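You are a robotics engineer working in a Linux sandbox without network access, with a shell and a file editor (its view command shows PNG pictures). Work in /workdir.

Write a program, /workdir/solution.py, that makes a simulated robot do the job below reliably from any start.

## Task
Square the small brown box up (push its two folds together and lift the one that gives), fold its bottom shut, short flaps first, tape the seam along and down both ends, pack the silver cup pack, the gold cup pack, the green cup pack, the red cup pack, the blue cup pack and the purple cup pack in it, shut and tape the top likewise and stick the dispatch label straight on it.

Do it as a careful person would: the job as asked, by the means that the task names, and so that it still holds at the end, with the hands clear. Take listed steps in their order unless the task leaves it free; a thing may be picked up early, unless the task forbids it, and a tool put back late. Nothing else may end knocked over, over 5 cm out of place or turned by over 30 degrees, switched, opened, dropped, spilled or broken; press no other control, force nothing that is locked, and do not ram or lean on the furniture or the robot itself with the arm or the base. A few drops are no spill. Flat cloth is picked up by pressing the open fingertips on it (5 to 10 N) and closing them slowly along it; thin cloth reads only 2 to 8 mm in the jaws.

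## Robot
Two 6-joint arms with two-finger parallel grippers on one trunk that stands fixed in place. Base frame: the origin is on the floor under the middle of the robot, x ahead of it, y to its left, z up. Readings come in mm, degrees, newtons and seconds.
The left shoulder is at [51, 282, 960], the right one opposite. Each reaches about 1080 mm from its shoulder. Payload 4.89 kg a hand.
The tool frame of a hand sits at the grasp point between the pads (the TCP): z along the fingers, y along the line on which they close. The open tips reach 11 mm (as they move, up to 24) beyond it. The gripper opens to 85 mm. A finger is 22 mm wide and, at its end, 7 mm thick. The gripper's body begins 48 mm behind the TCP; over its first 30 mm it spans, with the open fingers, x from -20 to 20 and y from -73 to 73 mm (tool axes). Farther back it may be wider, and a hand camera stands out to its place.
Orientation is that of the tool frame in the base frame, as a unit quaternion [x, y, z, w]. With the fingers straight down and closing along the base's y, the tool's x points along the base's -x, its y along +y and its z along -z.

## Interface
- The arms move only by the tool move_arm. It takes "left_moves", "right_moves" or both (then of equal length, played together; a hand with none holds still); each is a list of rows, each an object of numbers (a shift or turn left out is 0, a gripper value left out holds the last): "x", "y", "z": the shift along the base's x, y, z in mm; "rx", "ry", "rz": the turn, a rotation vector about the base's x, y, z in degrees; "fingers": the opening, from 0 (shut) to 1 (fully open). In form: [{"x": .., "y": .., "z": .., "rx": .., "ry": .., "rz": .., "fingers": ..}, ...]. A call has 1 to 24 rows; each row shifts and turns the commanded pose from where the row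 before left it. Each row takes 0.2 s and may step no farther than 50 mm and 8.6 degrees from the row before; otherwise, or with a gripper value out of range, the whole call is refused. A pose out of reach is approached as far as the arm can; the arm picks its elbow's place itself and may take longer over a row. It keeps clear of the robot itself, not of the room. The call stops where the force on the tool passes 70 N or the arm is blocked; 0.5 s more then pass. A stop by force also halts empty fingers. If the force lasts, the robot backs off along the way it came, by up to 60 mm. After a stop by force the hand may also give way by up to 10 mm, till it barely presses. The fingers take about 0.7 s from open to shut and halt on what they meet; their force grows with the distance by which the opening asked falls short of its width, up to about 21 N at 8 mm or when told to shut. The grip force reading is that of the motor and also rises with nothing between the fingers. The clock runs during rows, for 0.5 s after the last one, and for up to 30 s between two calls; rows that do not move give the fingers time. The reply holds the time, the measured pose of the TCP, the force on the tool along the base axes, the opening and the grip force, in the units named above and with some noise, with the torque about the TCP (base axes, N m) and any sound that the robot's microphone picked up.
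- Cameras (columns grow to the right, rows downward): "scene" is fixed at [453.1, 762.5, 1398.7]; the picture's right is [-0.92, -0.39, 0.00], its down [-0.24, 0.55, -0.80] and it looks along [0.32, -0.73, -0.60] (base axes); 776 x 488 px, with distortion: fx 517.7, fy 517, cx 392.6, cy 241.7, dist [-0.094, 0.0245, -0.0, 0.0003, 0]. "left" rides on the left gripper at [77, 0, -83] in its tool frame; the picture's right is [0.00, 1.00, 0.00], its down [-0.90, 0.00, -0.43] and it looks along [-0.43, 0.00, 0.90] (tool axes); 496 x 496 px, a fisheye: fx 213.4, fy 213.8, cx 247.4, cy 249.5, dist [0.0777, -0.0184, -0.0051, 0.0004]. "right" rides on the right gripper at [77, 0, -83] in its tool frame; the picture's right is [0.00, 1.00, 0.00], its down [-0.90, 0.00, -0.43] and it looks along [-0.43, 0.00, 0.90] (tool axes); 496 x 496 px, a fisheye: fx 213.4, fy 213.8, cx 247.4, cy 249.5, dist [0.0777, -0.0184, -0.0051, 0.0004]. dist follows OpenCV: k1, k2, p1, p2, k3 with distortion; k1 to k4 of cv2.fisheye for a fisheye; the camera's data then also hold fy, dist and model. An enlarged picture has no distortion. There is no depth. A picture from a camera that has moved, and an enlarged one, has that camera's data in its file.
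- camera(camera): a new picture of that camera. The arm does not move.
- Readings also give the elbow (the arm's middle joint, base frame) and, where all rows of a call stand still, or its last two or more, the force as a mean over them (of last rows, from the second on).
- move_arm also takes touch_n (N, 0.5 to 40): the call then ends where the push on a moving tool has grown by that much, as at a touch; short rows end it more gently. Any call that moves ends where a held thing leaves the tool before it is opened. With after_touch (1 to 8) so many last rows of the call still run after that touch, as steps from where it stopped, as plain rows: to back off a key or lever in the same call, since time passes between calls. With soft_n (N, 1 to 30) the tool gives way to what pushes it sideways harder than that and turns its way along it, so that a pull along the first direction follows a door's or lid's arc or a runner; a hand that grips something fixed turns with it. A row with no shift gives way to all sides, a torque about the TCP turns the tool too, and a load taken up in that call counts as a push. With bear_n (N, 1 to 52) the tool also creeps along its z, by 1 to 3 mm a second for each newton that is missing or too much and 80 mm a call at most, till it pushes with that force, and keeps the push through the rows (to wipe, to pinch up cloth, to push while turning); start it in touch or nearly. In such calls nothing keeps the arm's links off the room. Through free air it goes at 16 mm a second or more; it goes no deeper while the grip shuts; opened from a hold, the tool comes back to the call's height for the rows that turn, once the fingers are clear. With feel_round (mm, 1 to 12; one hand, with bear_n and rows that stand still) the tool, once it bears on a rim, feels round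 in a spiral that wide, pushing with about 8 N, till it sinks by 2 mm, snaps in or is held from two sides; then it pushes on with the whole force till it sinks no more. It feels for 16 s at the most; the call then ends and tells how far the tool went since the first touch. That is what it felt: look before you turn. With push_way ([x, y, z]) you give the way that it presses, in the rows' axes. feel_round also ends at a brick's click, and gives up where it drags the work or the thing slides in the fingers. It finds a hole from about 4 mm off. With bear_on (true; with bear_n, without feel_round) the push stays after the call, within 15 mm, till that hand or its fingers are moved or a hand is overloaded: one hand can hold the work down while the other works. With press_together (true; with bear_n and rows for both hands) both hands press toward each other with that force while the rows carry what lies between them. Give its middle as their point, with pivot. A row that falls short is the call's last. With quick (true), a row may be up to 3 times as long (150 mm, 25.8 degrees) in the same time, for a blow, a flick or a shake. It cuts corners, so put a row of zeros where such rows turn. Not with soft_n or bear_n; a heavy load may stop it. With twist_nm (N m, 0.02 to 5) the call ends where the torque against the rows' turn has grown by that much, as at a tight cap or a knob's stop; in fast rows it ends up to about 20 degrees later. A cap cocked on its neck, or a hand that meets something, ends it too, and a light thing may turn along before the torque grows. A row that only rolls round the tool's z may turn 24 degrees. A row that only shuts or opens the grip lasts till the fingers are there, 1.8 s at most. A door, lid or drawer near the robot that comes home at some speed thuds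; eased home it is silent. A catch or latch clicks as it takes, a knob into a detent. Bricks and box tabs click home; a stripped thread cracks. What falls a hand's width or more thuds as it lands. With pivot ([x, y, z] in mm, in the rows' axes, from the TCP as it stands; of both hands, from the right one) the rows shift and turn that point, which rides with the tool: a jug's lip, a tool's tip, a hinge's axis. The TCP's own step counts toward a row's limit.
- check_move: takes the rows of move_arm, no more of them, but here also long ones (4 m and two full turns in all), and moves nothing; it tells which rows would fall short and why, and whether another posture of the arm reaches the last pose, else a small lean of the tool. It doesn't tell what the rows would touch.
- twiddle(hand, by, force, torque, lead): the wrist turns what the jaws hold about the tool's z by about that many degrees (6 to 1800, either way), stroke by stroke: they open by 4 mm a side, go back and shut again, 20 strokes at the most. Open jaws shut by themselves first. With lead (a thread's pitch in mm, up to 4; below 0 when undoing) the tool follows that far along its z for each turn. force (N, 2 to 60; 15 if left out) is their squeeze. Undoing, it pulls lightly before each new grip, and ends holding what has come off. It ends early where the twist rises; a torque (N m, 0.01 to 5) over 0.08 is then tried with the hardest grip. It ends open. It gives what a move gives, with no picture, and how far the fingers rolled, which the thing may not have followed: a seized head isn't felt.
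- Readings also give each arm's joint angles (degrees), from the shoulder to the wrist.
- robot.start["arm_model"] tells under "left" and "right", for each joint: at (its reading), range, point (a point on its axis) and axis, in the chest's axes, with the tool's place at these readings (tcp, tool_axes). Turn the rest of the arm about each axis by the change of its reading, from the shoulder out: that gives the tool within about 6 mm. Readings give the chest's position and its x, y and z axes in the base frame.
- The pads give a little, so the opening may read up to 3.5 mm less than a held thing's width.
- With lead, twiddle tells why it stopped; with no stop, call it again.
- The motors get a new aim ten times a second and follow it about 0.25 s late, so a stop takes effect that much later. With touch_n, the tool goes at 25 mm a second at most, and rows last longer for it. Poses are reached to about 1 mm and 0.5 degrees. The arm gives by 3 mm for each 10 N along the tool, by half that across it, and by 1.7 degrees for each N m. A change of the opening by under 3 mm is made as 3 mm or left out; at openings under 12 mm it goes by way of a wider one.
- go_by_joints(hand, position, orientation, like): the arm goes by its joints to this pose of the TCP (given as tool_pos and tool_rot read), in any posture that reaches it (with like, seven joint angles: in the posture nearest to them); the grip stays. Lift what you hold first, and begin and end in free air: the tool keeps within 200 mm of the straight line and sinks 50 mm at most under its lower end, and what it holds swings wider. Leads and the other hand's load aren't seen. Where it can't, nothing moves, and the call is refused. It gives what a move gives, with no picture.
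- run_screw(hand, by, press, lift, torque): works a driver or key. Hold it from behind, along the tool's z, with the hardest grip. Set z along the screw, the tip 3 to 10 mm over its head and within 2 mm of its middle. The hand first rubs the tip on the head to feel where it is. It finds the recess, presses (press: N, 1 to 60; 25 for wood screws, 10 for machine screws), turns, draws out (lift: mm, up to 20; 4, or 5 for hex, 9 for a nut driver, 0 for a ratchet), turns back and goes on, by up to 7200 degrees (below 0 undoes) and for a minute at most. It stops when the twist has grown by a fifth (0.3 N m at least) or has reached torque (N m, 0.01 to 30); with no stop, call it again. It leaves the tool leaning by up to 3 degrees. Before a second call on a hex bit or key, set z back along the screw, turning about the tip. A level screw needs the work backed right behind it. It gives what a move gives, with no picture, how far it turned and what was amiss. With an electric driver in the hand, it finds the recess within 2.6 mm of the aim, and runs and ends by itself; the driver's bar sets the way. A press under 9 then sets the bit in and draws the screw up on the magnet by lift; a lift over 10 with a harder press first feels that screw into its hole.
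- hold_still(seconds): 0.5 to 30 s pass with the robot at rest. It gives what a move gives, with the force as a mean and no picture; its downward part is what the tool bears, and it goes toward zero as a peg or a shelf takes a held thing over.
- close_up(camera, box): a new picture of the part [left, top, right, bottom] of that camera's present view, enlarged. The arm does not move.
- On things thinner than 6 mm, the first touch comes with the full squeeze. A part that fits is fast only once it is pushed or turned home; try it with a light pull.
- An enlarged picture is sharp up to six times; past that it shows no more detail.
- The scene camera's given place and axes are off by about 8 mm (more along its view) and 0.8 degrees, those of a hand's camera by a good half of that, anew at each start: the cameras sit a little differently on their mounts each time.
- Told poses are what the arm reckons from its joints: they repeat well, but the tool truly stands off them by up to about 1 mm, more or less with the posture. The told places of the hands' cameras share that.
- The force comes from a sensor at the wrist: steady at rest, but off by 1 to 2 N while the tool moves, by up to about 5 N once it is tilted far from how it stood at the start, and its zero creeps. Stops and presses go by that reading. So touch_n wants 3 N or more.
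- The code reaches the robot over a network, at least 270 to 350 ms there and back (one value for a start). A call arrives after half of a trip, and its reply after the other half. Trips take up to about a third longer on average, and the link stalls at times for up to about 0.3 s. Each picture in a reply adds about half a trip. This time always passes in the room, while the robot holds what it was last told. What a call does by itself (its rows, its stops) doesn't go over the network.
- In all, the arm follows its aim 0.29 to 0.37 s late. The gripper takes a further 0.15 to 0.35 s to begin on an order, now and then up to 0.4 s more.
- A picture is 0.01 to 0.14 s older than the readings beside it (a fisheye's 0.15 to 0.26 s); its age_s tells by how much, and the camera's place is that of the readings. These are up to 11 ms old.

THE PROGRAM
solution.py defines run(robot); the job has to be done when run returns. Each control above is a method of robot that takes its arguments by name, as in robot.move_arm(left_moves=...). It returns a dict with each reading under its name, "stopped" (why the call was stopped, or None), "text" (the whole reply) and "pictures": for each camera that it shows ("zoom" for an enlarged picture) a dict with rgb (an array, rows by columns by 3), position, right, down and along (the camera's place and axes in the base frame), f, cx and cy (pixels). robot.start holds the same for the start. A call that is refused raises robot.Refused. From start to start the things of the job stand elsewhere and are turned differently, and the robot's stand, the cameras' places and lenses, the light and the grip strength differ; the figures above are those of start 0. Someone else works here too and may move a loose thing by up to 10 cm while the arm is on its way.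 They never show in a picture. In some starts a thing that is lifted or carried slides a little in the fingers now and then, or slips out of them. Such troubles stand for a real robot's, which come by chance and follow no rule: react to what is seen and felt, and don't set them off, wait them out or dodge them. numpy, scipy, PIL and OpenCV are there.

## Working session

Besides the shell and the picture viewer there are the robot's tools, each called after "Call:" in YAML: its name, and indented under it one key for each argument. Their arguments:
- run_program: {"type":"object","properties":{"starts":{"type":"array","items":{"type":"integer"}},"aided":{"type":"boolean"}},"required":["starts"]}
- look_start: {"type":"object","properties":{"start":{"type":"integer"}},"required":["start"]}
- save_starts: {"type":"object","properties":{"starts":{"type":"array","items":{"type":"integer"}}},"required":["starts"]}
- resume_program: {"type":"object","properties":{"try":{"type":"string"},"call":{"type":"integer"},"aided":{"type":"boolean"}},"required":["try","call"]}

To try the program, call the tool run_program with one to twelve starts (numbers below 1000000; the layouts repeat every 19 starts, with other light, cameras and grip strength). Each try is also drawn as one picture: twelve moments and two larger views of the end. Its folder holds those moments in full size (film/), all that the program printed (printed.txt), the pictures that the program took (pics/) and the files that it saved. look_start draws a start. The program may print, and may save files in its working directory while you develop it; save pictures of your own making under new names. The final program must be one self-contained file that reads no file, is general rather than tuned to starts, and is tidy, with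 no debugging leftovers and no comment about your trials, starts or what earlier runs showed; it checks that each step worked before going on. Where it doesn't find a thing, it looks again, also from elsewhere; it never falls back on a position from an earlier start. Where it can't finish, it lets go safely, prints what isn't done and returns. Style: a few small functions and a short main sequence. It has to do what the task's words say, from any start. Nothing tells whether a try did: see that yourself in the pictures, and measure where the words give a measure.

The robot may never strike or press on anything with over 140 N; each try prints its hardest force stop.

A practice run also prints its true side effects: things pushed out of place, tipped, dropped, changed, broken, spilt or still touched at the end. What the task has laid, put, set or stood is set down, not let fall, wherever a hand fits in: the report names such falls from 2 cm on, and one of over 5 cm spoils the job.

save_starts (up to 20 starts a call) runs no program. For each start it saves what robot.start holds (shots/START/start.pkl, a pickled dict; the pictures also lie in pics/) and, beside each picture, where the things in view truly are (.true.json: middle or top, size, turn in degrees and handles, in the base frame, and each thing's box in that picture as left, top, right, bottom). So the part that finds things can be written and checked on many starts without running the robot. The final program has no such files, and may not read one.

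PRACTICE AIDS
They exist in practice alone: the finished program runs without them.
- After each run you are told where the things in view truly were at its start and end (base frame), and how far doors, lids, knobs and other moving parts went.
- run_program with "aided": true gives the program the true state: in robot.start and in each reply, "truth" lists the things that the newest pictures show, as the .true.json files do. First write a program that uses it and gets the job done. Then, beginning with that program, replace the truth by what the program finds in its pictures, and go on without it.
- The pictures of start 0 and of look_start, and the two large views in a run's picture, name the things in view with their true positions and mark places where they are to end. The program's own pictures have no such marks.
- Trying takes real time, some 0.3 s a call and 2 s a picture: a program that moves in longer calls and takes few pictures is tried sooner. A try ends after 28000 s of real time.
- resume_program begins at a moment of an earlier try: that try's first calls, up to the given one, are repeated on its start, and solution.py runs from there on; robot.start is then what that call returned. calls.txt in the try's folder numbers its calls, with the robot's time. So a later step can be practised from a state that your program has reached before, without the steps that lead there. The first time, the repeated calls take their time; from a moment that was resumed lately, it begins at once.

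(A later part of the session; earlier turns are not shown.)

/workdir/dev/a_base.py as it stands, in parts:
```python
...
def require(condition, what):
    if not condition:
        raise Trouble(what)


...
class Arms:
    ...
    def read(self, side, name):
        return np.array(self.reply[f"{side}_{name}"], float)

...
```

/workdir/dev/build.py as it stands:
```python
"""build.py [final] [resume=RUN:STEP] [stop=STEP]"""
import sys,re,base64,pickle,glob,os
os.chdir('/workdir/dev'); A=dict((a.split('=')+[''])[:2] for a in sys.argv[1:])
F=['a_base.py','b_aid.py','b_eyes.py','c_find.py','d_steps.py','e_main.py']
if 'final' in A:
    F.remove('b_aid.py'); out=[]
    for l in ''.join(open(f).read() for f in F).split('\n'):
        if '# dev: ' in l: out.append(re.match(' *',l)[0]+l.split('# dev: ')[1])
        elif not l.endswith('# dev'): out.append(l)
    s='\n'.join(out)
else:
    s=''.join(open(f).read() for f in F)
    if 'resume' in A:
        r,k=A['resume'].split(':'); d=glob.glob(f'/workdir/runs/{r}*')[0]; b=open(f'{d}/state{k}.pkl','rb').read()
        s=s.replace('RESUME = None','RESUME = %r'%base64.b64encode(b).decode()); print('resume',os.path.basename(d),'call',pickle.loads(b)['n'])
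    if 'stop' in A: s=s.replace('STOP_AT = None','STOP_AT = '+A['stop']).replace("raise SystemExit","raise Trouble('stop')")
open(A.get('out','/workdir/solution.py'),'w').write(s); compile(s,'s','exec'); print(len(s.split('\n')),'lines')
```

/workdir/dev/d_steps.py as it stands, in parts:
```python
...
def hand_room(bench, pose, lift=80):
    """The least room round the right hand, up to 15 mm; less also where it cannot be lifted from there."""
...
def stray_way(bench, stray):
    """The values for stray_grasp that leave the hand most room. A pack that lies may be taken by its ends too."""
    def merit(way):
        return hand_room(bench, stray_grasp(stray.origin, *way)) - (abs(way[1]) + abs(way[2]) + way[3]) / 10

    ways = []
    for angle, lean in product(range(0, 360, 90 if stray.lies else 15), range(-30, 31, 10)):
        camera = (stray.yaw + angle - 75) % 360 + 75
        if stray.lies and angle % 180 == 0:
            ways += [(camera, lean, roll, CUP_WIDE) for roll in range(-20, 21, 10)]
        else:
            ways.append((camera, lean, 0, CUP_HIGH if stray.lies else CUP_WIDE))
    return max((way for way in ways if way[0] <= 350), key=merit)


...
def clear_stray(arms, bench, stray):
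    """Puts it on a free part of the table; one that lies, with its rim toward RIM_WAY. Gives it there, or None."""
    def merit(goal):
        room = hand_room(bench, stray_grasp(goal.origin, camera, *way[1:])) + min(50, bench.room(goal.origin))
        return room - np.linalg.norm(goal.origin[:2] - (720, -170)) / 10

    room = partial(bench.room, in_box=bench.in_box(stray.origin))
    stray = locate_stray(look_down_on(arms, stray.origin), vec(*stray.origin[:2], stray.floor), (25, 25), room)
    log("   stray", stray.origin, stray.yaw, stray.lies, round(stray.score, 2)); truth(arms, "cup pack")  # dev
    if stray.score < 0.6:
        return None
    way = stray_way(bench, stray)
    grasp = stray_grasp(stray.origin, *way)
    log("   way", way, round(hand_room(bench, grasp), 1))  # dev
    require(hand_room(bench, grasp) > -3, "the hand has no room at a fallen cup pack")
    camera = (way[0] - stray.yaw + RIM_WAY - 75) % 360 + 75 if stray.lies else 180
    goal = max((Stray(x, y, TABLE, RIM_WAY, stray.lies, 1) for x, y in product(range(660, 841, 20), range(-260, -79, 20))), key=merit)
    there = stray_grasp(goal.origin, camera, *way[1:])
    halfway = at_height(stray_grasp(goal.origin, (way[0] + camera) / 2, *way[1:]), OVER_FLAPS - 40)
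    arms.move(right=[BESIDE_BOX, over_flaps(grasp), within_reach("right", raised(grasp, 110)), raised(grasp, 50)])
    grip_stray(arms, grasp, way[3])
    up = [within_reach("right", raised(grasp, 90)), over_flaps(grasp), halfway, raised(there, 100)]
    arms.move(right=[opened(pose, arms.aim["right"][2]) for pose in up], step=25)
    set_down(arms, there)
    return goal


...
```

```bash
cd /workdir/dev; python3 - <<'E'
s=open('d_steps.py').read()
s=s.replace("range(-30, 31, 10)):\n        camera = (stray","range(-20, 21, 10)):\n        camera = (stray")
s=s.replace("for roll in range(-20, 21, 10)]","for roll in (-10, 0, 10)]")
s=s.replace("require(hand_room(bench, grasp) > -3,","require(hand_room(bench, grasp) > -6,")
open('d_steps.py','w').write(s)
E
python3 build.py; OMP_NUM_THREADS=1 ./py dry_stray.py 0 90 | grep -v " tab " | cut -c1-150 | awk '/BOX/{n++} /TROUBLE/{t++} /\[(clear|tip|back|stock)\]/{print} END{print n,t}'
```

```text
1465 lines
   [clear] 10 r p[788 151 784] q[ 30  65  50 135  92   5] step0 s5=1.00 e49..50 clear -1 Rw1/boxr
   [clear] 11 r p[788 151 784] q[ 30  65  50 135  92   5] step0 s5=1.00 e50..50 clear -1 Rw1/boxr
   [clear] 10 r p[793 174 776] q[ 31  67  47 137  89 -27] step0 s5=1.00 e47..47 clear -16 Rw1/boxr
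   [clear] 11 r p[793 174 776] q[ 31  67  47 137  89 -27] step0 s5=1.00 e47..47 clear -16 Rw1/boxr
30 15
```

Call:
run_program:
  starts: [27,29,54,55,57,58,59,60,61,62,63,64]
  aided: true

```text
start 27: the program ran to its end; ended at 1005 s after 462 calls; force stops 0; side effects: none; picture: runs/051_start27/film.png
truly, at the start (base frame, mm): small brown box middle [800.0, 281.0, 742.0], turned -105.0 degrees; silver cup pack middle [717.0, -67.0, 774.0], turned 119.0 degrees; small brown box inside top [757.0, 293.0, 833.0], turned -105.0 degrees; gold cup pack middle [763.0, -253.0, 774.0], turned -83.0 degrees; green cup pack middle [822.0, -76.0, 774.0], turned -58.0 degrees; red cup pack middle [641.0, -173.0, 774.0], turned 134.0 degrees; blue cup pack middle [780.0, -174.0, 774.0], turned -89.0 degrees; purple cup pack middle [883.0, -223.0, 774.0], turned -179.0 degrees; dispatch label middle [992.0, -115.0, 815.0], turned -65.0 degrees; small brown box left bottom flap middle [722.0, 345.0, 749.0], turned to 0.0 degrees (shut 90.0, open 0.0); small brown box front bottom flap middle [708.0, 307.0, 742.0], turned to 0.0 degrees (shut 90.0, open 0.0); small brown box left wall middle [811.0, 320.0, 749.0], turned to 2.0 degrees (shut 90.0, open 0.0); red tape gun middle [757.0, 530.0, 769.0], turned -8.0 degrees; small brown box left top flap middle [900.0, 295.0, 749.0], turned to 0.0 degrees (shut 90.0, open 0.0); small brown box front top flap middle [893.0, 256.0, 742.0], turned to 0.0 degrees (shut 90.0, open 0.0); small brown box back bottom flap middle [660.0, 134.0, 752.0], turned to 0.0 degrees (shut 90.0, open 0.0)
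truly, at the end (base frame, mm): small brown box middle [650.0, 220.0, 792.0], turned 37.0 degrees; dispatch label middle [676.0, 176.0, 845.0], turned -53.0 degrees; small brown box left top flap middle [636.0, 96.0, 839.0], turned to 89.9 degrees (shut 90.0, open 0.0); small brown box front top flap middle [677.0, 183.0, 843.0], turned to 90.2 degrees (shut 90.0, open 0.0); small brown box left wall middle [600.0, 68.0, 792.0], turned to 89.3 degrees (shut 90.0, open 0.0); small brown box back top flap middle [734.0, 110.0, 843.0], turned to 90.2 degrees (shut 90.0, open 0.0); small brown box right top flap middle [775.0, 198.0, 837.0], turned to 93.2 degrees (shut 90.0, open 0.0); small brown box back wall middle [761.0, 74.0, 792.0], turned to 90.7 degrees (shut 90.0, open 0.0); red tape gun middle [765.0, 526.0, 769.0], turned -5.0 degrees; small brown box right wall middle [812.0, 225.0, 792.0], turned to 89.3 degrees (shut 90.0, open 0.0)
truly, parts that move: small brown box left bottom flap turns from 90 (shut) to 0 (open) degrees: 0 at the start, -2.3 to 155.6 on the way, 90 at the end; small brown box front bottom flap turns from 90 (shut) to 0 (open) degrees: 0 at the start, 0 to 90.4 on the way, 90 at the end; small brown box left wall turns from 90 (shut) to 0 (open) degrees: 2 at the start, 2 to 135 on the way, 89.3 at the end; small brown box left top flap turns from 90 (shut) to 0 (open) degrees: 0 at the start, 0 to 104.7 on the way, 89.9 at the end; small brown box front top flap turns from 90 (shut) to 0 (open) degrees: 0 at the start, 0 to 90.5 on the way, 90.2 at the end; small brown box back bottom flap turns from 90 (shut) to 0 (open) degrees: 0 at the start, 0 to 90.4 on the way, 90 at the end; small brown box right bottom flap turns from 90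 (shut) to 0 (open) degrees: -0 at the start, -0.6 to 154.2 on the way, 89.7 at the end; small brown box back wall turns from 90 (shut) to 0 (open) degrees: 178 at the start, 45 to 178 on the way, 90.7 at the end

start 29: the program ran to its end; ended at 1177 s after 553 calls; force stops 0; side effects: none; picture: runs/051_start29/film.png
truly, at the start (base frame, mm): small brown box middle [811.0, 244.0, 742.0], turned -106.0 degrees; silver cup pack middle [671.0, -139.0, 774.0], turned -7.0 degrees; small brown box inside top [768.0, 256.0, 833.0], turned -106.0 degrees; gold cup pack middle [897.0, -177.0, 774.0], turned -128.0 degrees; green cup pack middle [674.0, -264.0, 774.0], turned -154.0 degrees; red cup pack middle [906.0, -275.0, 774.0], turned -102.0 degrees; blue cup pack middle [803.0, -262.0, 774.0], turned -86.0 degrees; purple cup pack middle [769.0, -183.0, 774.0], turned 3.0 degrees; dispatch label middle [1019.0, -190.0, 815.0], turned -77.0 degrees; small brown box back bottom flap middle [668.0, 98.0, 752.0], turned to 0.0 degrees (shut 90.0, open 0.0); small brown box right bottom flap middle [661.0, 58.0, 745.0], turned to -0.0 degrees (shut 90.0, open 0.0); small brown box front bottom flap middle [718.0, 270.0, 742.0], turned to 0.0 degrees (shut 90.0, open 0.0); small brown box back wall middle [761.0, 71.0, 752.0], turned to 178.0 degrees (shut 90.0, open 0.0); small brown box left bottom flap middle [733.0, 308.0, 749.0], turned to 0.0 degrees (shut 90.0, open 0.0); small brown box left wall middle [822.0, 282.0, 749.0], turned to 2.0 degrees (shut 90.0, open 0.0)
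truly, at the end (base frame, mm): small brown box middle [657.0, 222.0, 792.0], turned 36.0 degrees; dispatch label middle [684.0, 176.0, 845.0], turned -55.0 degrees; small brown box left top flap middle [641.0, 95.0, 839.0], turned to 89.9 degrees (shut 90.0, open 0.0); small brown box front top flap middle [684.0, 185.0, 843.0], turned to 90.2 degrees (shut 90.0, open 0.0); small brown box left wall middle [604.0, 69.0, 792.0], turned to 90.8 degrees (shut 90.0, open 0.0); small brown box back top flap middle [736.0, 108.0, 843.0], turned to 90.2 degrees (shut 90.0, open 0.0); small brown box right top flap middle [780.0, 198.0, 837.0], turned to 93.3 degrees (shut 90.0, open 0.0); small brown box back wall middle [763.0, 71.0, 792.0], turned to 89.2 degrees (shut 90.0, open 0.0); small brown box right wall middle [817.0, 224.0, 792.0], turned to 90.8 degrees (shut 90.0, open 0.0); red tape gun middle [832.0, 510.0, 769.0], turned -3.0 degrees
truly, parts that move: small brown box back bottom flap turns from 90 (shut) to 0 (open) degrees: 0 at the start, 0 to 90.4 on the way, 90 at the end; small brown box right bottom flap turns from 90 (shut) to 0 (open) degrees: -0 at the start, -0.2 to 154.1 on the way, 89.7 at the end; small brown box front bottom flap turns from 90 (shut) to 0 (open) degrees: 0 at the start, -0.2 to 90.4 on the way, 90 at the end; small brown box back wall turns from 90 (shut) to 0 (open) degrees: 178 at the start, 45 to 178 on the way, 89.2 at the end; small brown box left bottom flap turns from 90 (shut) to 0 (open) degrees: 0 at the start, -3.7 to 154.4 on the way, 90 at the end; small brown box left wall turns from 90 (shut) to 0 (open) degrees: 2 at the start, 2 to 135 on the way, 90.8 at the end; small brown box back top flap turns from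 90 (shut) to 0 (open) degrees: 0 at the start, -0.2 to 90.3 on the way, 90.2 at the end; small brown box front top flap turns from 90 (shut) to 0 (open) degrees: 0 at the start, -0.1 to 90.4 on the way, 90.2 at the end

start 54: the program ran to its end; ended at 969 s after 471 calls; force stops 0; side effects: none; picture: runs/051_start54/film.png
truly, at the start (base frame, mm): small brown box middle [738.0, 287.0, 742.0], turned -73.0 degrees; silver cup pack middle [715.0, -165.0, 774.0], turned 147.0 degrees; small brown box inside top [696.0, 274.0, 833.0], turned -73.0 degrees; gold cup pack middle [743.0, -66.0, 774.0], turned -115.0 degrees; green cup pack middle [977.0, -238.0, 774.0], turned -76.0 degrees; red cup pack middle [837.0, -112.0, 774.0], turned -15.0 degrees; blue cup pack middle [639.0, -84.0, 774.0], turned -174.0 degrees; purple cup pack middle [830.0, -206.0, 774.0], turned -13.0 degrees; dispatch label middle [950.0, -127.0, 815.0], turned -82.0 degrees; small brown box front bottom flap middle [646.0, 258.0, 742.0], turned to 0.0 degrees (shut 90.0, open 0.0); small brown box left bottom flap middle [638.0, 298.0, 749.0], turned to 0.0 degrees (shut 90.0, open 0.0); small brown box back bottom flap middle [700.0, 86.0, 752.0], turned to 0.0 degrees (shut 90.0, open 0.0); small brown box left wall middle [726.0, 325.0, 749.0], turned to 2.0 degrees (shut 90.0, open 0.0); small brown box right bottom flap middle [715.0, 49.0, 745.0], turned to -0.0 degrees (shut 90.0, open 0.0); label feeder middle [975.0, -123.0, 777.0], turned -82.0 degrees; small brown box back wall middle [792.0, 115.0, 752.0], turned to 178.0 degrees (shut 90.0, open 0.0)
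truly, at the end (base frame, mm): small brown box middle [654.0, 220.0, 792.0], turned 37.0 degrees; dispatch label middle [680.0, 176.0, 845.0], turned -53.0 degrees; small brown box left top flap middle [640.0, 94.0, 839.0], turned to 89.9 degrees (shut 90.0, open 0.0); small brown box left wall middle [603.0, 67.0, 792.0], turned to 90.6 degrees (shut 90.0, open 0.0); small brown box front top flap middle [681.0, 184.0, 843.0], turned to 90.2 degrees (shut 90.0, open 0.0); small brown box back top flap middle [735.0, 109.0, 843.0], turned to 90.2 degrees (shut 90.0, open 0.0); small brown box right top flap middle [777.0, 198.0, 837.0], turned to 92.6 degrees (shut 90.0, open 0.0); small brown box back wall middle [763.0, 72.0, 792.0], turned to 89.4 degrees (shut 90.0, open 0.0); small brown box right wall middle [814.0, 225.0, 792.0], turned to 90.6 degrees (shut 90.0, open 0.0); red tape gun middle [797.0, 573.0, 769.0], turned 3.0 degrees
truly, parts that move: small brown box front bottom flap turns from 90 (shut) to 0 (open) degrees: 0 at the start, 0 to 90.4 on the way, 90 at the end; small brown box left bottom flap turns from 90 (shut) to 0 (open) degrees: 0 at the start, -0.5 to 154.9 on the way, 90 at the end; small brown box back bottom flap turns from 90 (shut) to 0 (open) degrees: 0 at the start, 0 to 90.4 on the way, 90 at the end; small brown box left wall turns from 90 (shut) to 0 (open) degrees: 2 at the start, 2 to 135 on the way, 90.6 at the end; small brown box right bottom flap turns from 90 (shut) to 0 (open) degrees: -0 at the start, -0.5 to 154.6 on the way, 89.7 at the end; small brown box back wall turns from 90 (shut) to 0 (open) degrees: 178 at the start, 45 to 178 on the way, 89.4 at the end; small brown box left top flap turns from 90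 (shut) to 0 (open) degrees: 0 at the start, 0 to 104.2 on the way, 89.9 at the end; small brown box front top flap turns from 90 (shut) to 0 (open) degrees: 0 at the start, -0.2 to 90.4 on the way, 90.2 at the end

start 55: the program ran to its end; ended at 997 s after 474 calls; force stops 0; side effects: none; picture: runs/051_start55/film.png
truly, at the start (base frame, mm): small brown box middle [769.0, 214.0, 742.0], turned -96.0 degrees; silver cup pack middle [650.0, -120.0, 774.0], turned 17.0 degrees; small brown box inside top [725.0, 219.0, 833.0], turned -96.0 degrees; gold cup pack middle [743.0, -124.0, 774.0], turned 19.0 degrees; green cup pack middle [824.0, -280.0, 774.0], turned -86.0 degrees; red cup pack middle [644.0, -245.0, 774.0], turned 14.0 degrees; blue cup pack middle [737.0, -233.0, 774.0], turned 152.0 degrees; purple cup pack middle [838.0, -190.0, 774.0], turned 93.0 degrees; dispatch label middle [945.0, -146.0, 815.0], turned -88.0 degrees; small brown box front bottom flap middle [673.0, 225.0, 742.0], turned to 0.0 degrees (shut 90.0, open 0.0); small brown box left bottom flap middle [682.0, 264.0, 749.0], turned to 0.0 degrees (shut 90.0, open 0.0); small brown box back bottom flap middle [653.0, 46.0, 752.0], turned to 0.0 degrees (shut 90.0, open 0.0); small brown box left wall middle [774.0, 254.0, 749.0], turned to 2.0 degrees (shut 90.0, open 0.0); small brown box back wall middle [749.0, 35.0, 752.0], turned to 178.0 degrees (shut 90.0, open 0.0); small brown box left top flap middle [866.0, 243.0, 749.0], turned to 0.0 degrees (shut 90.0, open 0.0); small brown box front top flap middle [865.0, 203.0, 742.0], turned to 0.0 degrees (shut 90.0, open 0.0)
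truly, at the end (base frame, mm): small brown box middle [652.0, 221.0, 792.0], turned 36.0 degrees; dispatch label middle [678.0, 173.0, 845.0], turned -54.0 degrees; small brown box left top flap middle [637.0, 97.0, 839.0], turned to 90.0 degrees (shut 90.0, open 0.0); small brown box front top flap middle [679.0, 184.0, 843.0], turned to 90.2 degrees (shut 90.0, open 0.0); small brown box left wall middle [600.0, 70.0, 792.0], turned to 89.5 degrees (shut 90.0, open 0.0); small brown box back top flap middle [734.0, 111.0, 843.0], turned to 90.2 degrees (shut 90.0, open 0.0); small brown box right top flap middle [776.0, 198.0, 836.0], turned to 94.0 degrees (shut 90.0, open 0.0); small brown box back wall middle [761.0, 74.0, 792.0], turned to 90.5 degrees (shut 90.0, open 0.0); small brown box right wall middle [813.0, 225.0, 792.0], turned to 89.5 degrees (shut 90.0, open 0.0); red tape gun middle [814.0, 534.0, 769.0], turned 9.0 degrees
truly, parts that move: small brown box front bottom flap turns from 90 (shut) to 0 (open) degrees: 0 at the start, 0 to 90.4 on the way, 90 at the end; small brown box left bottom flap turns from 90 (shut) to 0 (open) degrees: 0 at the start, -1.6 to 155.7 on the way, 90 at the end; small brown box back bottom flap turns from 90 (shut) to 0 (open) degrees: 0 at the start, 0 to 90.4 on the way, 90 at the end; small brown box left wall turns from 90 (shut) to 0 (open) degrees: 2 at the start, 2 to 135 on the way, 89.5 at the end; small brown box back wall turns from 90 (shut) to 0 (open) degrees: 178 at the start, 45 to 178 on the way, 90.5 at the end; small brown box left top flap turns from 90 (shut) to 0 (open) degrees: 0 at the start, 0 to 104.2 on the way, 90 at the end; small brown box front top flap turns from 90 (shut) to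 0 (open) degrees: 0 at the start, -0.4 to 90.5 on the way, 90.2 at the end; small brown box right top flap turns from 90 (shut) to 0 (open) degrees: -0 at the start, -0 to 156.8 on the way, 94 at the end

start 57: the program ran to its end; ended at 1201 s after 573 calls; force stops 0; side effects: none; picture: runs/051_start57/film.png
truly, at the start (base frame, mm): small brown box middle [687.0, 269.0, 742.0], turned -75.0 degrees; silver cup pack middle [686.0, -85.0, 774.0], turned 174.0 degrees; small brown box inside top [644.0, 258.0, 833.0], turned -75.0 degrees; gold cup pack middle [975.0, -240.0, 774.0], turned 172.0 degrees; green cup pack middle [842.0, -99.0, 774.0], turned -93.0 degrees; red cup pack middle [664.0, -228.0, 774.0], turned -95.0 degrees; blue cup pack middle [749.0, -203.0, 774.0], turned -81.0 degrees; purple cup pack middle [829.0, -188.0, 774.0], turned -62.0 degrees; dispatch label middle [962.0, -104.0, 815.0], turned -86.0 degrees; small brown box left bottom flap middle [588.0, 284.0, 749.0], turned to 0.0 degrees (shut 90.0, open 0.0); small brown box front bottom flap middle [594.0, 245.0, 742.0], turned to 0.0 degrees (shut 90.0, open 0.0); small brown box left wall middle [677.0, 308.0, 749.0], turned to 2.0 degrees (shut 90.0, open 0.0); small brown box back bottom flap middle [640.0, 71.0, 752.0], turned to 0.0 degrees (shut 90.0, open 0.0); small brown box right bottom flap middle [654.0, 33.0, 745.0], turned to -0.0 degrees (shut 90.0, open 0.0); small brown box back wall middle [733.0, 95.0, 752.0], turned to 178.0 degrees (shut 90.0, open 0.0); small brown box left top flap middle [767.0, 332.0, 749.0], turned to 0.0 degrees (shut 90.0, open 0.0)
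truly, at the end (base frame, mm): small brown box middle [650.0, 222.0, 792.0], turned 35.0 degrees; dispatch label middle [677.0, 174.0, 845.0], turned -55.0 degrees; small brown box left top flap middle [634.0, 99.0, 839.0], turned to 89.9 degrees (shut 90.0, open 0.0); small brown box front top flap middle [677.0, 185.0, 843.0], turned to 90.2 degrees (shut 90.0, open 0.0); small brown box left wall middle [597.0, 72.0, 792.0], turned to 88.9 degrees (shut 90.0, open 0.0); small brown box back top flap middle [733.0, 111.0, 843.0], turned to 90.2 degrees (shut 90.0, open 0.0); small brown box right top flap middle [776.0, 197.0, 838.0], turned to 91.3 degrees (shut 90.0, open 0.0); small brown box back wall middle [759.0, 74.0, 792.0], turned to 91.1 degrees (shut 90.0, open 0.0); small brown box right wall middle [812.0, 224.0, 792.0], turned to 88.9 degrees (shut 90.0, open 0.0); red tape gun middle [803.0, 568.0, 769.0], turned -28.0 degrees
truly, parts that move: small brown box left bottom flap turns from 90 (shut) to 0 (open) degrees: 0 at the start, -2.7 to 156.5 on the way, 90 at the end; small brown box front bottom flap turns from 90 (shut) to 0 (open) degrees: 0 at the start, 0 to 90.4 on the way, 90 at the end; small brown box left wall turns from 90 (shut) to 0 (open) degrees: 2 at the start, 2 to 135 on the way, 88.9 at the end; small brown box back bottom flap turns from 90 (shut) to 0 (open) degrees: 0 at the start, 0 to 90.4 on the way, 90 at the end; small brown box right bottom flap turns from 90 (shut) to 0 (open) degrees: -0 at the start, -0.1 to 154.7 on the way, 89.7 at the end; small brown box back wall turns from 90 (shut) to 0 (open) degrees: 178 at the start, 45 to 178 on the way, 91.1 at the end; small brown box left top flap turns from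 90 (shut) to 0 (open) degrees: 0 at the start, 0 to 104.2 on the way, 89.9 at the end; small brown box front top flap turns from 90 (shut) to 0 (open) degrees: 0 at the start, -0.2 to 90.4 on the way, 90.2 at the end

start 58: the program ran to its end; ended at 1034 s after 488 calls; force stops 0; side effects: none; picture: runs/051_start58/film.png
truly, at the start (base frame, mm): small brown box middle [765.0, 290.0, 742.0], turned -90.0 degrees; silver cup pack middle [615.0, -101.0, 774.0], turned -43.0 degrees; small brown box inside top [720.0, 290.0, 833.0], turned -90.0 degrees; gold cup pack middle [734.0, -74.0, 774.0], turned -174.0 degrees; green cup pack middle [830.0, -95.0, 774.0], turned -81.0 degrees; red cup pack middle [652.0, -217.0, 774.0], turned -124.0 degrees; blue cup pack middle [813.0, -228.0, 774.0], turned 87.0 degrees; purple cup pack middle [910.0, -250.0, 774.0], turned -121.0 degrees; dispatch label middle [940.0, -130.0, 815.0], turned -90.0 degrees; small brown box front bottom flap middle [669.0, 290.0, 742.0], turned to 0.0 degrees (shut 90.0, open 0.0); small brown box left bottom flap middle [673.0, 330.0, 749.0], turned to 0.0 degrees (shut 90.0, open 0.0); small brown box back bottom flap middle [669.0, 110.0, 752.0], turned to 0.0 degrees (shut 90.0, open 0.0); small brown box left wall middle [765.0, 330.0, 749.0], turned to 2.0 degrees (shut 90.0, open 0.0); small brown box right bottom flap middle [673.0, 70.0, 745.0], turned to -0.0 degrees (shut 90.0, open 0.0); small brown box back wall middle [765.0, 110.0, 752.0], turned to 178.0 degrees (shut 90.0, open 0.0); label feeder middle [966.0, -130.0, 777.0], turned -90.0 degrees
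truly, at the end (base frame, mm): small brown box middle [657.0, 222.0, 792.0], turned 38.0 degrees; dispatch label middle [684.0, 177.0, 845.0], turned -54.0 degrees; small brown box left top flap middle [643.0, 94.0, 839.0], turned to 89.9 degrees (shut 90.0, open 0.0); small brown box front top flap middle [684.0, 186.0, 843.0], turned to 90.2 degrees (shut 90.0, open 0.0); small brown box left wall middle [606.0, 67.0, 792.0], turned to 91.6 degrees (shut 90.0, open 0.0); small brown box back top flap middle [736.0, 109.0, 843.0], turned to 90.2 degrees (shut 90.0, open 0.0); small brown box right top flap middle [778.0, 201.0, 837.0], turned to 93.3 degrees (shut 90.0, open 0.0); small brown box back wall middle [764.0, 73.0, 792.0], turned to 88.4 degrees (shut 90.0, open 0.0); small brown box right wall middle [815.0, 228.0, 792.0], turned to 91.6 degrees (shut 90.0, open 0.0); red tape gun middle [786.0, 537.0, 769.0], turned -8.0 degrees
truly, parts that move: small brown box front bottom flap turns from 90 (shut) to 0 (open) degrees: 0 at the start, 0 to 90.4 on the way, 90 at the end; small brown box left bottom flap turns from 90 (shut) to 0 (open) degrees: 0 at the start, -0.2 to 155.8 on the way, 90 at the end; small brown box back bottom flap turns from 90 (shut) to 0 (open) degrees: 0 at the start, 0 to 90.4 on the way, 90 at the end; small brown box left wall turns from 90 (shut) to 0 (open) degrees: 2 at the start, 2 to 135 on the way, 91.6 at the end; small brown box right bottom flap turns from 90 (shut) to 0 (open) degrees: -0 at the start, -0.7 to 155.2 on the way, 89.7 at the end; small brown box back wall turns from 90 (shut) to 0 (open) degrees: 178 at the start, 45 to 178 on the way, 88.4 at the end; small brown box left top flap turns from 90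 (shut) to 0 (open) degrees: 0 at the start, 0 to 104.2 on the way, 89.9 at the end; small brown box back top flap turns from 90 (shut) to 0 (open) degrees: 0 at the start, -0.2 to 90.3 on the way, 90.2 at the end

start 59: the program ran to its end; ended at 966 s after 471 calls; force stops 0; side effects: none; picture: runs/051_start59/film.png
truly, at the start (base frame, mm): small brown box middle [693.0, 362.0, 742.0], turned -85.0 degrees; silver cup pack middle [624.0, -11.0, 774.0], turned 15.0 degrees; small brown box inside top [649.0, 358.0, 833.0], turned -85.0 degrees; gold cup pack middle [708.0, -19.0, 774.0], turned -41.0 degrees; green cup pack middle [827.0, -28.0, 774.0], turned 57.0 degrees; red cup pack middle [611.0, -173.0, 774.0], turned 141.0 degrees; blue cup pack middle [721.0, -110.0, 774.0], turned 126.0 degrees; purple cup pack middle [811.0, -124.0, 774.0], turned -24.0 degrees; dispatch label middle [971.0, -72.0, 815.0], turned -70.0 degrees; small brown box back wall middle [709.0, 182.0, 752.0], turned to 178.0 degrees (shut 90.0, open 0.0); small brown box left wall middle [690.0, 402.0, 749.0], turned to 2.0 degrees (shut 90.0, open 0.0); small brown box front bottom flap middle [597.0, 353.0, 742.0], turned to 0.0 degrees (shut 90.0, open 0.0); small brown box back bottom flap middle [613.0, 174.0, 752.0], turned to 0.0 degrees (shut 90.0, open 0.0); small brown box left bottom flap middle [598.0, 394.0, 749.0], turned to 0.0 degrees (shut 90.0, open 0.0); small brown box front top flap middle [789.0, 370.0, 742.0], turned to 0.0 degrees (shut 90.0, open 0.0); small brown box left top flap middle [782.0, 409.0, 749.0], turned to 0.0 degrees (shut 90.0, open 0.0)
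truly, at the end (base frame, mm): small brown box middle [651.0, 221.0, 792.0], turned 37.0 degrees; dispatch label middle [678.0, 175.0, 845.0], turned -53.0 degrees; small brown box left top flap middle [637.0, 94.0, 839.0], turned to 90.0 degrees (shut 90.0, open 0.0); small brown box front top flap middle [679.0, 185.0, 843.0], turned to 90.2 degrees (shut 90.0, open 0.0); small brown box left wall middle [601.0, 67.0, 792.0], turned to 91.1 degrees (shut 90.0, open 0.0); small brown box back top flap middle [732.0, 109.0, 843.0], turned to 90.2 degrees (shut 90.0, open 0.0); small brown box right top flap middle [773.0, 200.0, 836.0], turned to 94.1 degrees (shut 90.0, open 0.0); small brown box back wall middle [760.0, 73.0, 792.0], turned to 88.9 degrees (shut 90.0, open 0.0); small brown box right wall middle [810.0, 227.0, 792.0], turned to 91.1 degrees (shut 90.0, open 0.0)
truly, parts that move: small brown box back wall turns from 90 (shut) to 0 (open) degrees: 178 at the start, 45 to 178 on the way, 88.9 at the end; small brown box left wall turns from 90 (shut) to 0 (open) degrees: 2 at the start, 2 to 135 on the way, 91.1 at the end; small brown box front bottom flap turns from 90 (shut) to 0 (open) degrees: 0 at the start, 0 to 90.4 on the way, 90 at the end; small brown box back bottom flap turns from 90 (shut) to 0 (open) degrees: 0 at the start, 0 to 90.4 on the way, 90 at the end; small brown box left bottom flap turns from 90 (shut) to 0 (open) degrees: 0 at the start, -1.1 to 156.7 on the way, 90 at the end; small brown box front top flap turns from 90 (shut) to 0 (open) degrees: 0 at the start, 0 to 90.4 on the way, 90.2 at the end; small brown box left top flap turns from 90 (shut) to 0 (open) degrees: 0 at the start, 0 to 104.2 on the way, 90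 at the end; small brown box back top flap turns from 90 (shut) to 0 (open) degrees: 0 at the start, -0.3 to 90.3 on the way, 90.2 at the end

start 60: the program ran to its end; ended at 1072 s after 489 calls; force stops 0; side effects: none; picture: runs/051_start60/film.png
truly, at the start (base frame, mm): small brown box middle [765.0, 290.0, 742.0], turned -90.0 degrees; silver cup pack middle [612.0, -75.0, 774.0], turned -142.0 degrees; small brown box inside top [720.0, 290.0, 833.0], turned -90.0 degrees; gold cup pack middle [745.0, -95.0, 774.0], turned -90.0 degrees; green cup pack middle [824.0, -76.0, 774.0], turned 84.0 degrees; red cup pack middle [670.0, -216.0, 774.0], turned -145.0 degrees; blue cup pack middle [913.0, -230.0, 774.0], turned -174.0 degrees; purple cup pack middle [777.0, -171.0, 774.0], turned -98.0 degrees; dispatch label middle [940.0, -130.0, 815.0], turned -90.0 degrees; small brown box left bottom flap middle [673.0, 330.0, 749.0], turned to 0.0 degrees (shut 90.0, open 0.0); small brown box front bottom flap middle [669.0, 290.0, 742.0], turned to 0.0 degrees (shut 90.0, open 0.0); small brown box left wall middle [765.0, 330.0, 749.0], turned to 2.0 degrees (shut 90.0, open 0.0); small brown box back bottom flap middle [669.0, 110.0, 752.0], turned to 0.0 degrees (shut 90.0, open 0.0); small brown box back wall middle [765.0, 110.0, 752.0], turned to 178.0 degrees (shut 90.0, open 0.0); small brown box left top flap middle [857.0, 330.0, 749.0], turned to 0.0 degrees (shut 90.0, open 0.0); small brown box front top flap middle [861.0, 290.0, 742.0], turned to 0.0 degrees (shut 90.0, open 0.0)
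truly, at the end (base frame, mm): small brown box middle [654.0, 222.0, 792.0], turned 36.0 degrees; dispatch label middle [680.0, 176.0, 845.0], turned -54.0 degrees; small brown box left top flap middle [638.0, 97.0, 839.0], turned to 89.9 degrees (shut 90.0, open 0.0); small brown box front top flap middle [681.0, 185.0, 843.0], turned to 90.2 degrees (shut 90.0, open 0.0); small brown box left wall middle [601.0, 70.0, 792.0], turned to 90.1 degrees (shut 90.0, open 0.0); small brown box back top flap middle [735.0, 110.0, 843.0], turned to 90.2 degrees (shut 90.0, open 0.0); small brown box back wall middle [762.0, 73.0, 792.0], turned to 89.9 degrees (shut 90.0, open 0.0); red tape gun middle [787.0, 542.0, 769.0], turned -7.0 degrees
truly, parts that move: small brown box left bottom flap turns from 90 (shut) to 0 (open) degrees: 0 at the start, -1.7 to 155.5 on the way, 90 at the end; small brown box front bottom flap turns from 90 (shut) to 0 (open) degrees: 0 at the start, 0 to 90.5 on the way, 90 at the end; small brown box left wall turns from 90 (shut) to 0 (open) degrees: 2 at the start, 2 to 135 on the way, 90.1 at the end; small brown box back bottom flap turns from 90 (shut) to 0 (open) degrees: 0 at the start, 0 to 90.5 on the way, 90 at the end; small brown box back wall turns from 90 (shut) to 0 (open) degrees: 178 at the start, 45 to 178 on the way, 89.9 at the end; small brown box left top flap turns from 90 (shut) to 0 (open) degrees: 0 at the start, 0 to 104.4 on the way, 89.9 at the end; small brown box front top flap turns from 90 (shut) to 0 (open) degrees: 0 at the start, -1 to 90.4 on the way, 90.2 at the end; small brown box right bottom flap turns from 90 (shut) to 0 (open) degrees: -0 at the start, -0.2 to 155.8 on the way, 89.7 at the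 end

start 61: the program ran to its end; ended at 1315 s after 612 calls; force stops 0; side effects: none; picture: runs/051_start61/film.png
truly, at the start (base frame, mm): small brown box middle [763.0, 316.0, 742.0], turned -95.0 degrees; silver cup pack middle [676.0, -17.0, 774.0], turned 63.0 degrees; small brown box inside top [718.0, 320.0, 833.0], turned -95.0 degrees; gold cup pack middle [778.0, -77.0, 774.0], turned 128.0 degrees; green cup pack middle [902.0, -61.0, 774.0], turned 72.0 degrees; red cup pack middle [680.0, -104.0, 774.0], turned -158.0 degrees; blue cup pack middle [709.0, -189.0, 774.0], turned 58.0 degrees; purple cup pack middle [873.0, -148.0, 774.0], turned -121.0 degrees; dispatch label middle [1044.0, -36.0, 815.0], turned -115.0 degrees; small brown box back bottom flap middle [650.0, 145.0, 752.0], turned to 0.0 degrees (shut 90.0, open 0.0); small brown box front bottom flap middle [667.0, 325.0, 742.0], turned to 0.0 degrees (shut 90.0, open 0.0); small brown box left bottom flap middle [674.0, 364.0, 749.0], turned to 0.0 degrees (shut 90.0, open 0.0); small brown box back wall middle [746.0, 137.0, 752.0], turned to 178.0 degrees (shut 90.0, open 0.0); small brown box left wall middle [766.0, 356.0, 749.0], turned to 2.0 degrees (shut 90.0, open 0.0)
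truly, at the end (base frame, mm): small brown box middle [655.0, 224.0, 792.0], turned 37.0 degrees; dispatch label middle [680.0, 179.0, 845.0], turned -54.0 degrees; small brown box left top flap middle [641.0, 98.0, 839.0], turned to 89.9 degrees (shut 90.0, open 0.0); small brown box front top flap middle [683.0, 187.0, 843.0], turned to 90.2 degrees (shut 90.0, open 0.0); small brown box left wall middle [604.0, 71.0, 792.0], turned to 90.7 degrees (shut 90.0, open 0.0); small brown box back top flap middle [736.0, 112.0, 843.0], turned to 90.2 degrees (shut 90.0, open 0.0); small brown box right top flap middle [778.0, 202.0, 837.0], turned to 92.4 degrees (shut 90.0, open 0.0); small brown box back wall middle [763.0, 75.0, 792.0], turned to 89.3 degrees (shut 90.0, open 0.0); small brown box right wall middle [815.0, 228.0, 792.0], turned to 90.7 degrees (shut 90.0, open 0.0)
truly, parts that move: small brown box back bottom flap turns from 90 (shut) to 0 (open) degrees: 0 at the start, 0 to 90.4 on the way, 90 at the end; small brown box front bottom flap turns from 90 (shut) to 0 (open) degrees: 0 at the start, 0 to 90.4 on the way, 90 at the end; small brown box left bottom flap turns from 90 (shut) to 0 (open) degrees: 0 at the start, -1.1 to 156.2 on the way, 90 at the end; small brown box back wall turns from 90 (shut) to 0 (open) degrees: 178 at the start, 45 to 178 on the way, 89.3 at the end; small brown box left wall turns from 90 (shut) to 0 (open) degrees: 2 at the start, 2 to 135 on the way, 90.7 at the end; small brown box left top flap turns from 90 (shut) to 0 (open) degrees: 0 at the start, 0 to 104.2 on the way, 89.9 at the end; small brown box back top flap turns from 90 (shut) to 0 (open) degrees: 0 at the start, -0.2 to 90.3 on the way, 90.2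 at the end; small brown box right bottom flap turns from 90 (shut) to 0 (open) degrees: -0 at the start, -1.3 to 156.5 on the way, 89.8 at the end

start 62: the program ran to its end; ended at 996 s after 470 calls; force stops 0; side effects: none; picture: runs/051_start62/film.png
truly, at the start (base frame, mm): small brown box middle [752.0, 251.0, 742.0], turned -90.0 degrees; silver cup pack middle [703.0, -103.0, 774.0], turned -166.0 degrees; small brown box inside top [707.0, 251.0, 833.0], turned -90.0 degrees; gold cup pack middle [838.0, -208.0, 774.0], turned 6.0 degrees; green cup pack middle [844.0, -101.0, 774.0], turned -126.0 degrees; red cup pack middle [675.0, -177.0, 774.0], turned -2.0 degrees; blue cup pack middle [740.0, -262.0, 774.0], turned -75.0 degrees; purple cup pack middle [838.0, -293.0, 774.0], turned -32.0 degrees; dispatch label middle [1008.0, -129.0, 815.0], turned -85.0 degrees; small brown box front bottom flap middle [655.0, 250.0, 742.0], turned to 0.0 degrees (shut 90.0, open 0.0); small brown box left bottom flap middle [659.0, 290.0, 749.0], turned to 0.0 degrees (shut 90.0, open 0.0); small brown box back bottom flap middle [657.0, 70.0, 752.0], turned to 0.0 degrees (shut 90.0, open 0.0); small brown box left wall middle [751.0, 291.0, 749.0], turned to 2.0 degrees (shut 90.0, open 0.0); small brown box back wall middle [753.0, 71.0, 752.0], turned to 178.0 degrees (shut 90.0, open 0.0); small brown box left top flap middle [844.0, 292.0, 749.0], turned to 0.0 degrees (shut 90.0, open 0.0); small brown box front top flap middle [848.0, 252.0, 742.0], turned to 0.0 degrees (shut 90.0, open 0.0)
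truly, at the end (base frame, mm): small brown box middle [655.0, 221.0, 792.0], turned 37.0 degrees; dispatch label middle [682.0, 177.0, 845.0], turned -53.0 degrees; small brown box left top flap middle [641.0, 94.0, 839.0], turned to 89.9 degrees (shut 90.0, open 0.0); small brown box front top flap middle [683.0, 185.0, 843.0], turned to 90.2 degrees (shut 90.0, open 0.0); small brown box left wall middle [604.0, 68.0, 792.0], turned to 91.0 degrees (shut 90.0, open 0.0); small brown box back top flap middle [735.0, 109.0, 843.0], turned to 90.2 degrees (shut 90.0, open 0.0); small brown box right top flap middle [777.0, 199.0, 836.0], turned to 93.4 degrees (shut 90.0, open 0.0); small brown box back wall middle [763.0, 72.0, 792.0], turned to 89.0 degrees (shut 90.0, open 0.0); red tape gun middle [759.0, 533.0, 769.0], turned -14.0 degrees; small brown box right wall middle [814.0, 226.0, 792.0], turned to 91.0 degrees (shut 90.0, open 0.0)
truly, parts that move: small brown box front bottom flap turns from 90 (shut) to 0 (open) degrees: 0 at the start, 0 to 90.4 on the way, 90 at the end; small brown box left bottom flap turns from 90 (shut) to 0 (open) degrees: 0 at the start, -1.8 to 153.8 on the way, 90 at the end; small brown box back bottom flap turns from 90 (shut) to 0 (open) degrees: 0 at the start, 0 to 90.4 on the way, 90 at the end; small brown box left wall turns from 90 (shut) to 0 (open) degrees: 2 at the start, 2 to 135 on the way, 91 at the end; small brown box back wall turns from 90 (shut) to 0 (open) degrees: 178 at the start, 45 to 178 on the way, 89 at the end; small brown box left top flap turns from 90 (shut) to 0 (open) degrees: 0 at the start, 0 to 104.2 on the way, 89.9 at the end; small brown box front top flap turns from 90 (shut) to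 0 (open) degrees: 0 at the start, -0.2 to 90.4 on the way, 90.2 at the end; small brown box back top flap turns from 90 (shut) to 0 (open) degrees: 0 at the start, -0.2 to 90.3 on the way, 90.2 at the end

start 63: the program ran to its end; ended at 970 s after 467 calls; force stops 0; side effects: none; picture: runs/051_start63/film.png
truly, at the start (base frame, mm): silver cup pack middle [679.0, -92.0, 774.0], turned -90.0 degrees; small brown box inside top [720.0, 290.0, 833.0], turned -90.0 degrees; gold cup pack middle [745.0, -95.0, 774.0], turned -90.0 degrees; green cup pack middle [854.0, -76.0, 774.0], turned -6.0 degrees; red cup pack middle [607.0, -210.0, 774.0], turned 135.0 degrees; blue cup pack middle [738.0, -208.0, 774.0], turned 12.0 degrees; purple cup pack middle [872.0, -250.0, 774.0], turned -6.0 degrees; dispatch label middle [940.0, -130.0, 815.0], turned -90.0 degrees; small brown box left bottom flap middle [673.0, 330.0, 749.0], turned to 0.0 degrees (shut 90.0, open 0.0); small brown box front bottom flap middle [669.0, 290.0, 742.0], turned to 0.0 degrees (shut 90.0, open 0.0); small brown box left wall middle [765.0, 330.0, 749.0], turned to 2.0 degrees (shut 90.0, open 0.0); small brown box back bottom flap middle [669.0, 110.0, 752.0], turned to 0.0 degrees (shut 90.0, open 0.0); small brown box left top flap middle [857.0, 330.0, 749.0], turned to 0.0 degrees (shut 90.0, open 0.0); small brown box front top flap middle [861.0, 290.0, 742.0], turned to 0.0 degrees (shut 90.0, open 0.0); small brown box back wall middle [765.0, 110.0, 752.0], turned to 178.0 degrees (shut 90.0, open 0.0); red tape gun middle [789.0, 542.0, 769.0], turned -10.0 degrees
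truly, at the end (base frame, mm): small brown box middle [649.0, 220.0, 792.0], turned 37.0 degrees; dispatch label middle [675.0, 173.0, 845.0], turned -54.0 degrees; small brown box left top flap middle [635.0, 95.0, 839.0], turned to 90.0 degrees (shut 90.0, open 0.0); small brown box front top flap middle [677.0, 184.0, 843.0], turned to 90.2 degrees (shut 90.0, open 0.0); small brown box left wall middle [599.0, 68.0, 792.0], turned to 89.8 degrees (shut 90.0, open 0.0); small brown box back top flap middle [732.0, 110.0, 843.0], turned to 90.2 degrees (shut 90.0, open 0.0); small brown box right top flap middle [774.0, 198.0, 836.0], turned to 93.5 degrees (shut 90.0, open 0.0); small brown box back wall middle [759.0, 73.0, 792.0], turned to 90.2 degrees (shut 90.0, open 0.0); red tape gun middle [786.0, 540.0, 769.0], turned -7.0 degrees
truly, parts that move: small brown box left bottom flap turns from 90 (shut) to 0 (open) degrees: 0 at the start, -0.4 to 155.4 on the way, 90 at the end; small brown box front bottom flap turns from 90 (shut) to 0 (open) degrees: 0 at the start, 0 to 90.4 on the way, 90 at the end; small brown box left wall turns from 90 (shut) to 0 (open) degrees: 2 at the start, 2 to 135 on the way, 89.8 at the end; small brown box back bottom flap turns from 90 (shut) to 0 (open) degrees: 0 at the start, 0 to 90.4 on the way, 90 at the end; small brown box left top flap turns from 90 (shut) to 0 (open) degrees: 0 at the start, 0 to 104.2 on the way, 90 at the end; small brown box front top flap turns from 90 (shut) to 0 (open) degrees: 0 at the start, -0.3 to 90.5 on the way, 90.2 at the end; small brown box back wall turns from 90 (shut) to 0 (open) degrees: 178 at the start, 45 to 178 on the way, 90.2 at the end; small brown box right bottom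 flap turns from 90 (shut) to 0 (open) degrees: -0 at the start, -0.4 to 154.5 on the way, 89.7 at the end

start 64: the program ran to its end; ended at 1006 s after 478 calls; force stops 0; side effects: none; picture: runs/051_start64/film.png
truly, at the start (base frame, mm): small brown box middle [765.0, 290.0, 742.0], turned -90.0 degrees; silver cup pack middle [660.0, -95.0, 774.0], turned -99.0 degrees; small brown box inside top [720.0, 290.0, 833.0], turned -90.0 degrees; gold cup pack middle [747.0, -85.0, 774.0], turned 149.0 degrees; green cup pack middle [865.0, -61.0, 774.0], turned -81.0 degrees; red cup pack middle [624.0, -207.0, 774.0], turned 36.0 degrees; blue cup pack middle [744.0, -206.0, 774.0], turned -19.0 degrees; purple cup pack middle [825.0, -215.0, 774.0], turned -81.0 degrees; dispatch label middle [940.0, -130.0, 815.0], turned -90.0 degrees; small brown box front bottom flap middle [669.0, 290.0, 742.0], turned to 0.0 degrees (shut 90.0, open 0.0); small brown box left bottom flap middle [673.0, 330.0, 749.0], turned to 0.0 degrees (shut 90.0, open 0.0); small brown box back bottom flap middle [669.0, 110.0, 752.0], turned to 0.0 degrees (shut 90.0, open 0.0); small brown box left wall middle [765.0, 330.0, 749.0], turned to 2.0 degrees (shut 90.0, open 0.0); small brown box right bottom flap middle [673.0, 70.0, 745.0], turned to -0.0 degrees (shut 90.0, open 0.0); small brown box back wall middle [765.0, 110.0, 752.0], turned to 178.0 degrees (shut 90.0, open 0.0); small brown box left top flap middle [857.0, 330.0, 749.0], turned to 0.0 degrees (shut 90.0, open 0.0)
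truly, at the end (base frame, mm): small brown box middle [651.0, 220.0, 792.0], turned 36.0 degrees; dispatch label middle [679.0, 175.0, 845.0], turned -54.0 degrees; small brown box left top flap middle [636.0, 96.0, 839.0], turned to 90.0 degrees (shut 90.0, open 0.0); small brown box front top flap middle [678.0, 183.0, 843.0], turned to 90.2 degrees (shut 90.0, open 0.0); small brown box left wall middle [599.0, 69.0, 792.0], turned to 89.3 degrees (shut 90.0, open 0.0); small brown box back top flap middle [734.0, 110.0, 843.0], turned to 90.2 degrees (shut 90.0, open 0.0); small brown box right top flap middle [776.0, 197.0, 836.0], turned to 93.8 degrees (shut 90.0, open 0.0); small brown box back wall middle [761.0, 73.0, 792.0], turned to 90.7 degrees (shut 90.0, open 0.0); small brown box right wall middle [813.0, 224.0, 792.0], turned to 89.3 degrees (shut 90.0, open 0.0); red tape gun middle [790.0, 541.0, 769.0], turned -7.0 degrees
truly, parts that move: small brown box front bottom flap turns from 90 (shut) to 0 (open) degrees: 0 at the start, 0 to 90.4 on the way, 90 at the end; small brown box left bottom flap turns from 90 (shut) to 0 (open) degrees: 0 at the start, -1 to 158.1 on the way, 90 at the end; small brown box back bottom flap turns from 90 (shut) to 0 (open) degrees: 0 at the start, 0 to 90.4 on the way, 90 at the end; small brown box left wall turns from 90 (shut) to 0 (open) degrees: 2 at the start, 2 to 135 on the way, 89.3 at the end; small brown box right bottom flap turns from 90 (shut) to 0 (open) degrees: -0 at the start, -0.5 to 152 on the way, 89.7 at the end; small brown box back wall turns from 90 (shut) to 0 (open) degrees: 178 at the start, 45 to 178 on the way, 90.7 at the end; small brown box left top flap turns from 90 (shut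) to 0 (open) degrees: 0 at the start, 0 to 104.2 on the way, 90 at the end; small brown box back top flap turns from 90 (shut) to 0 (open) degrees: 0 at the start, 0 to 90.3 on the way, 90.2 at the end
```

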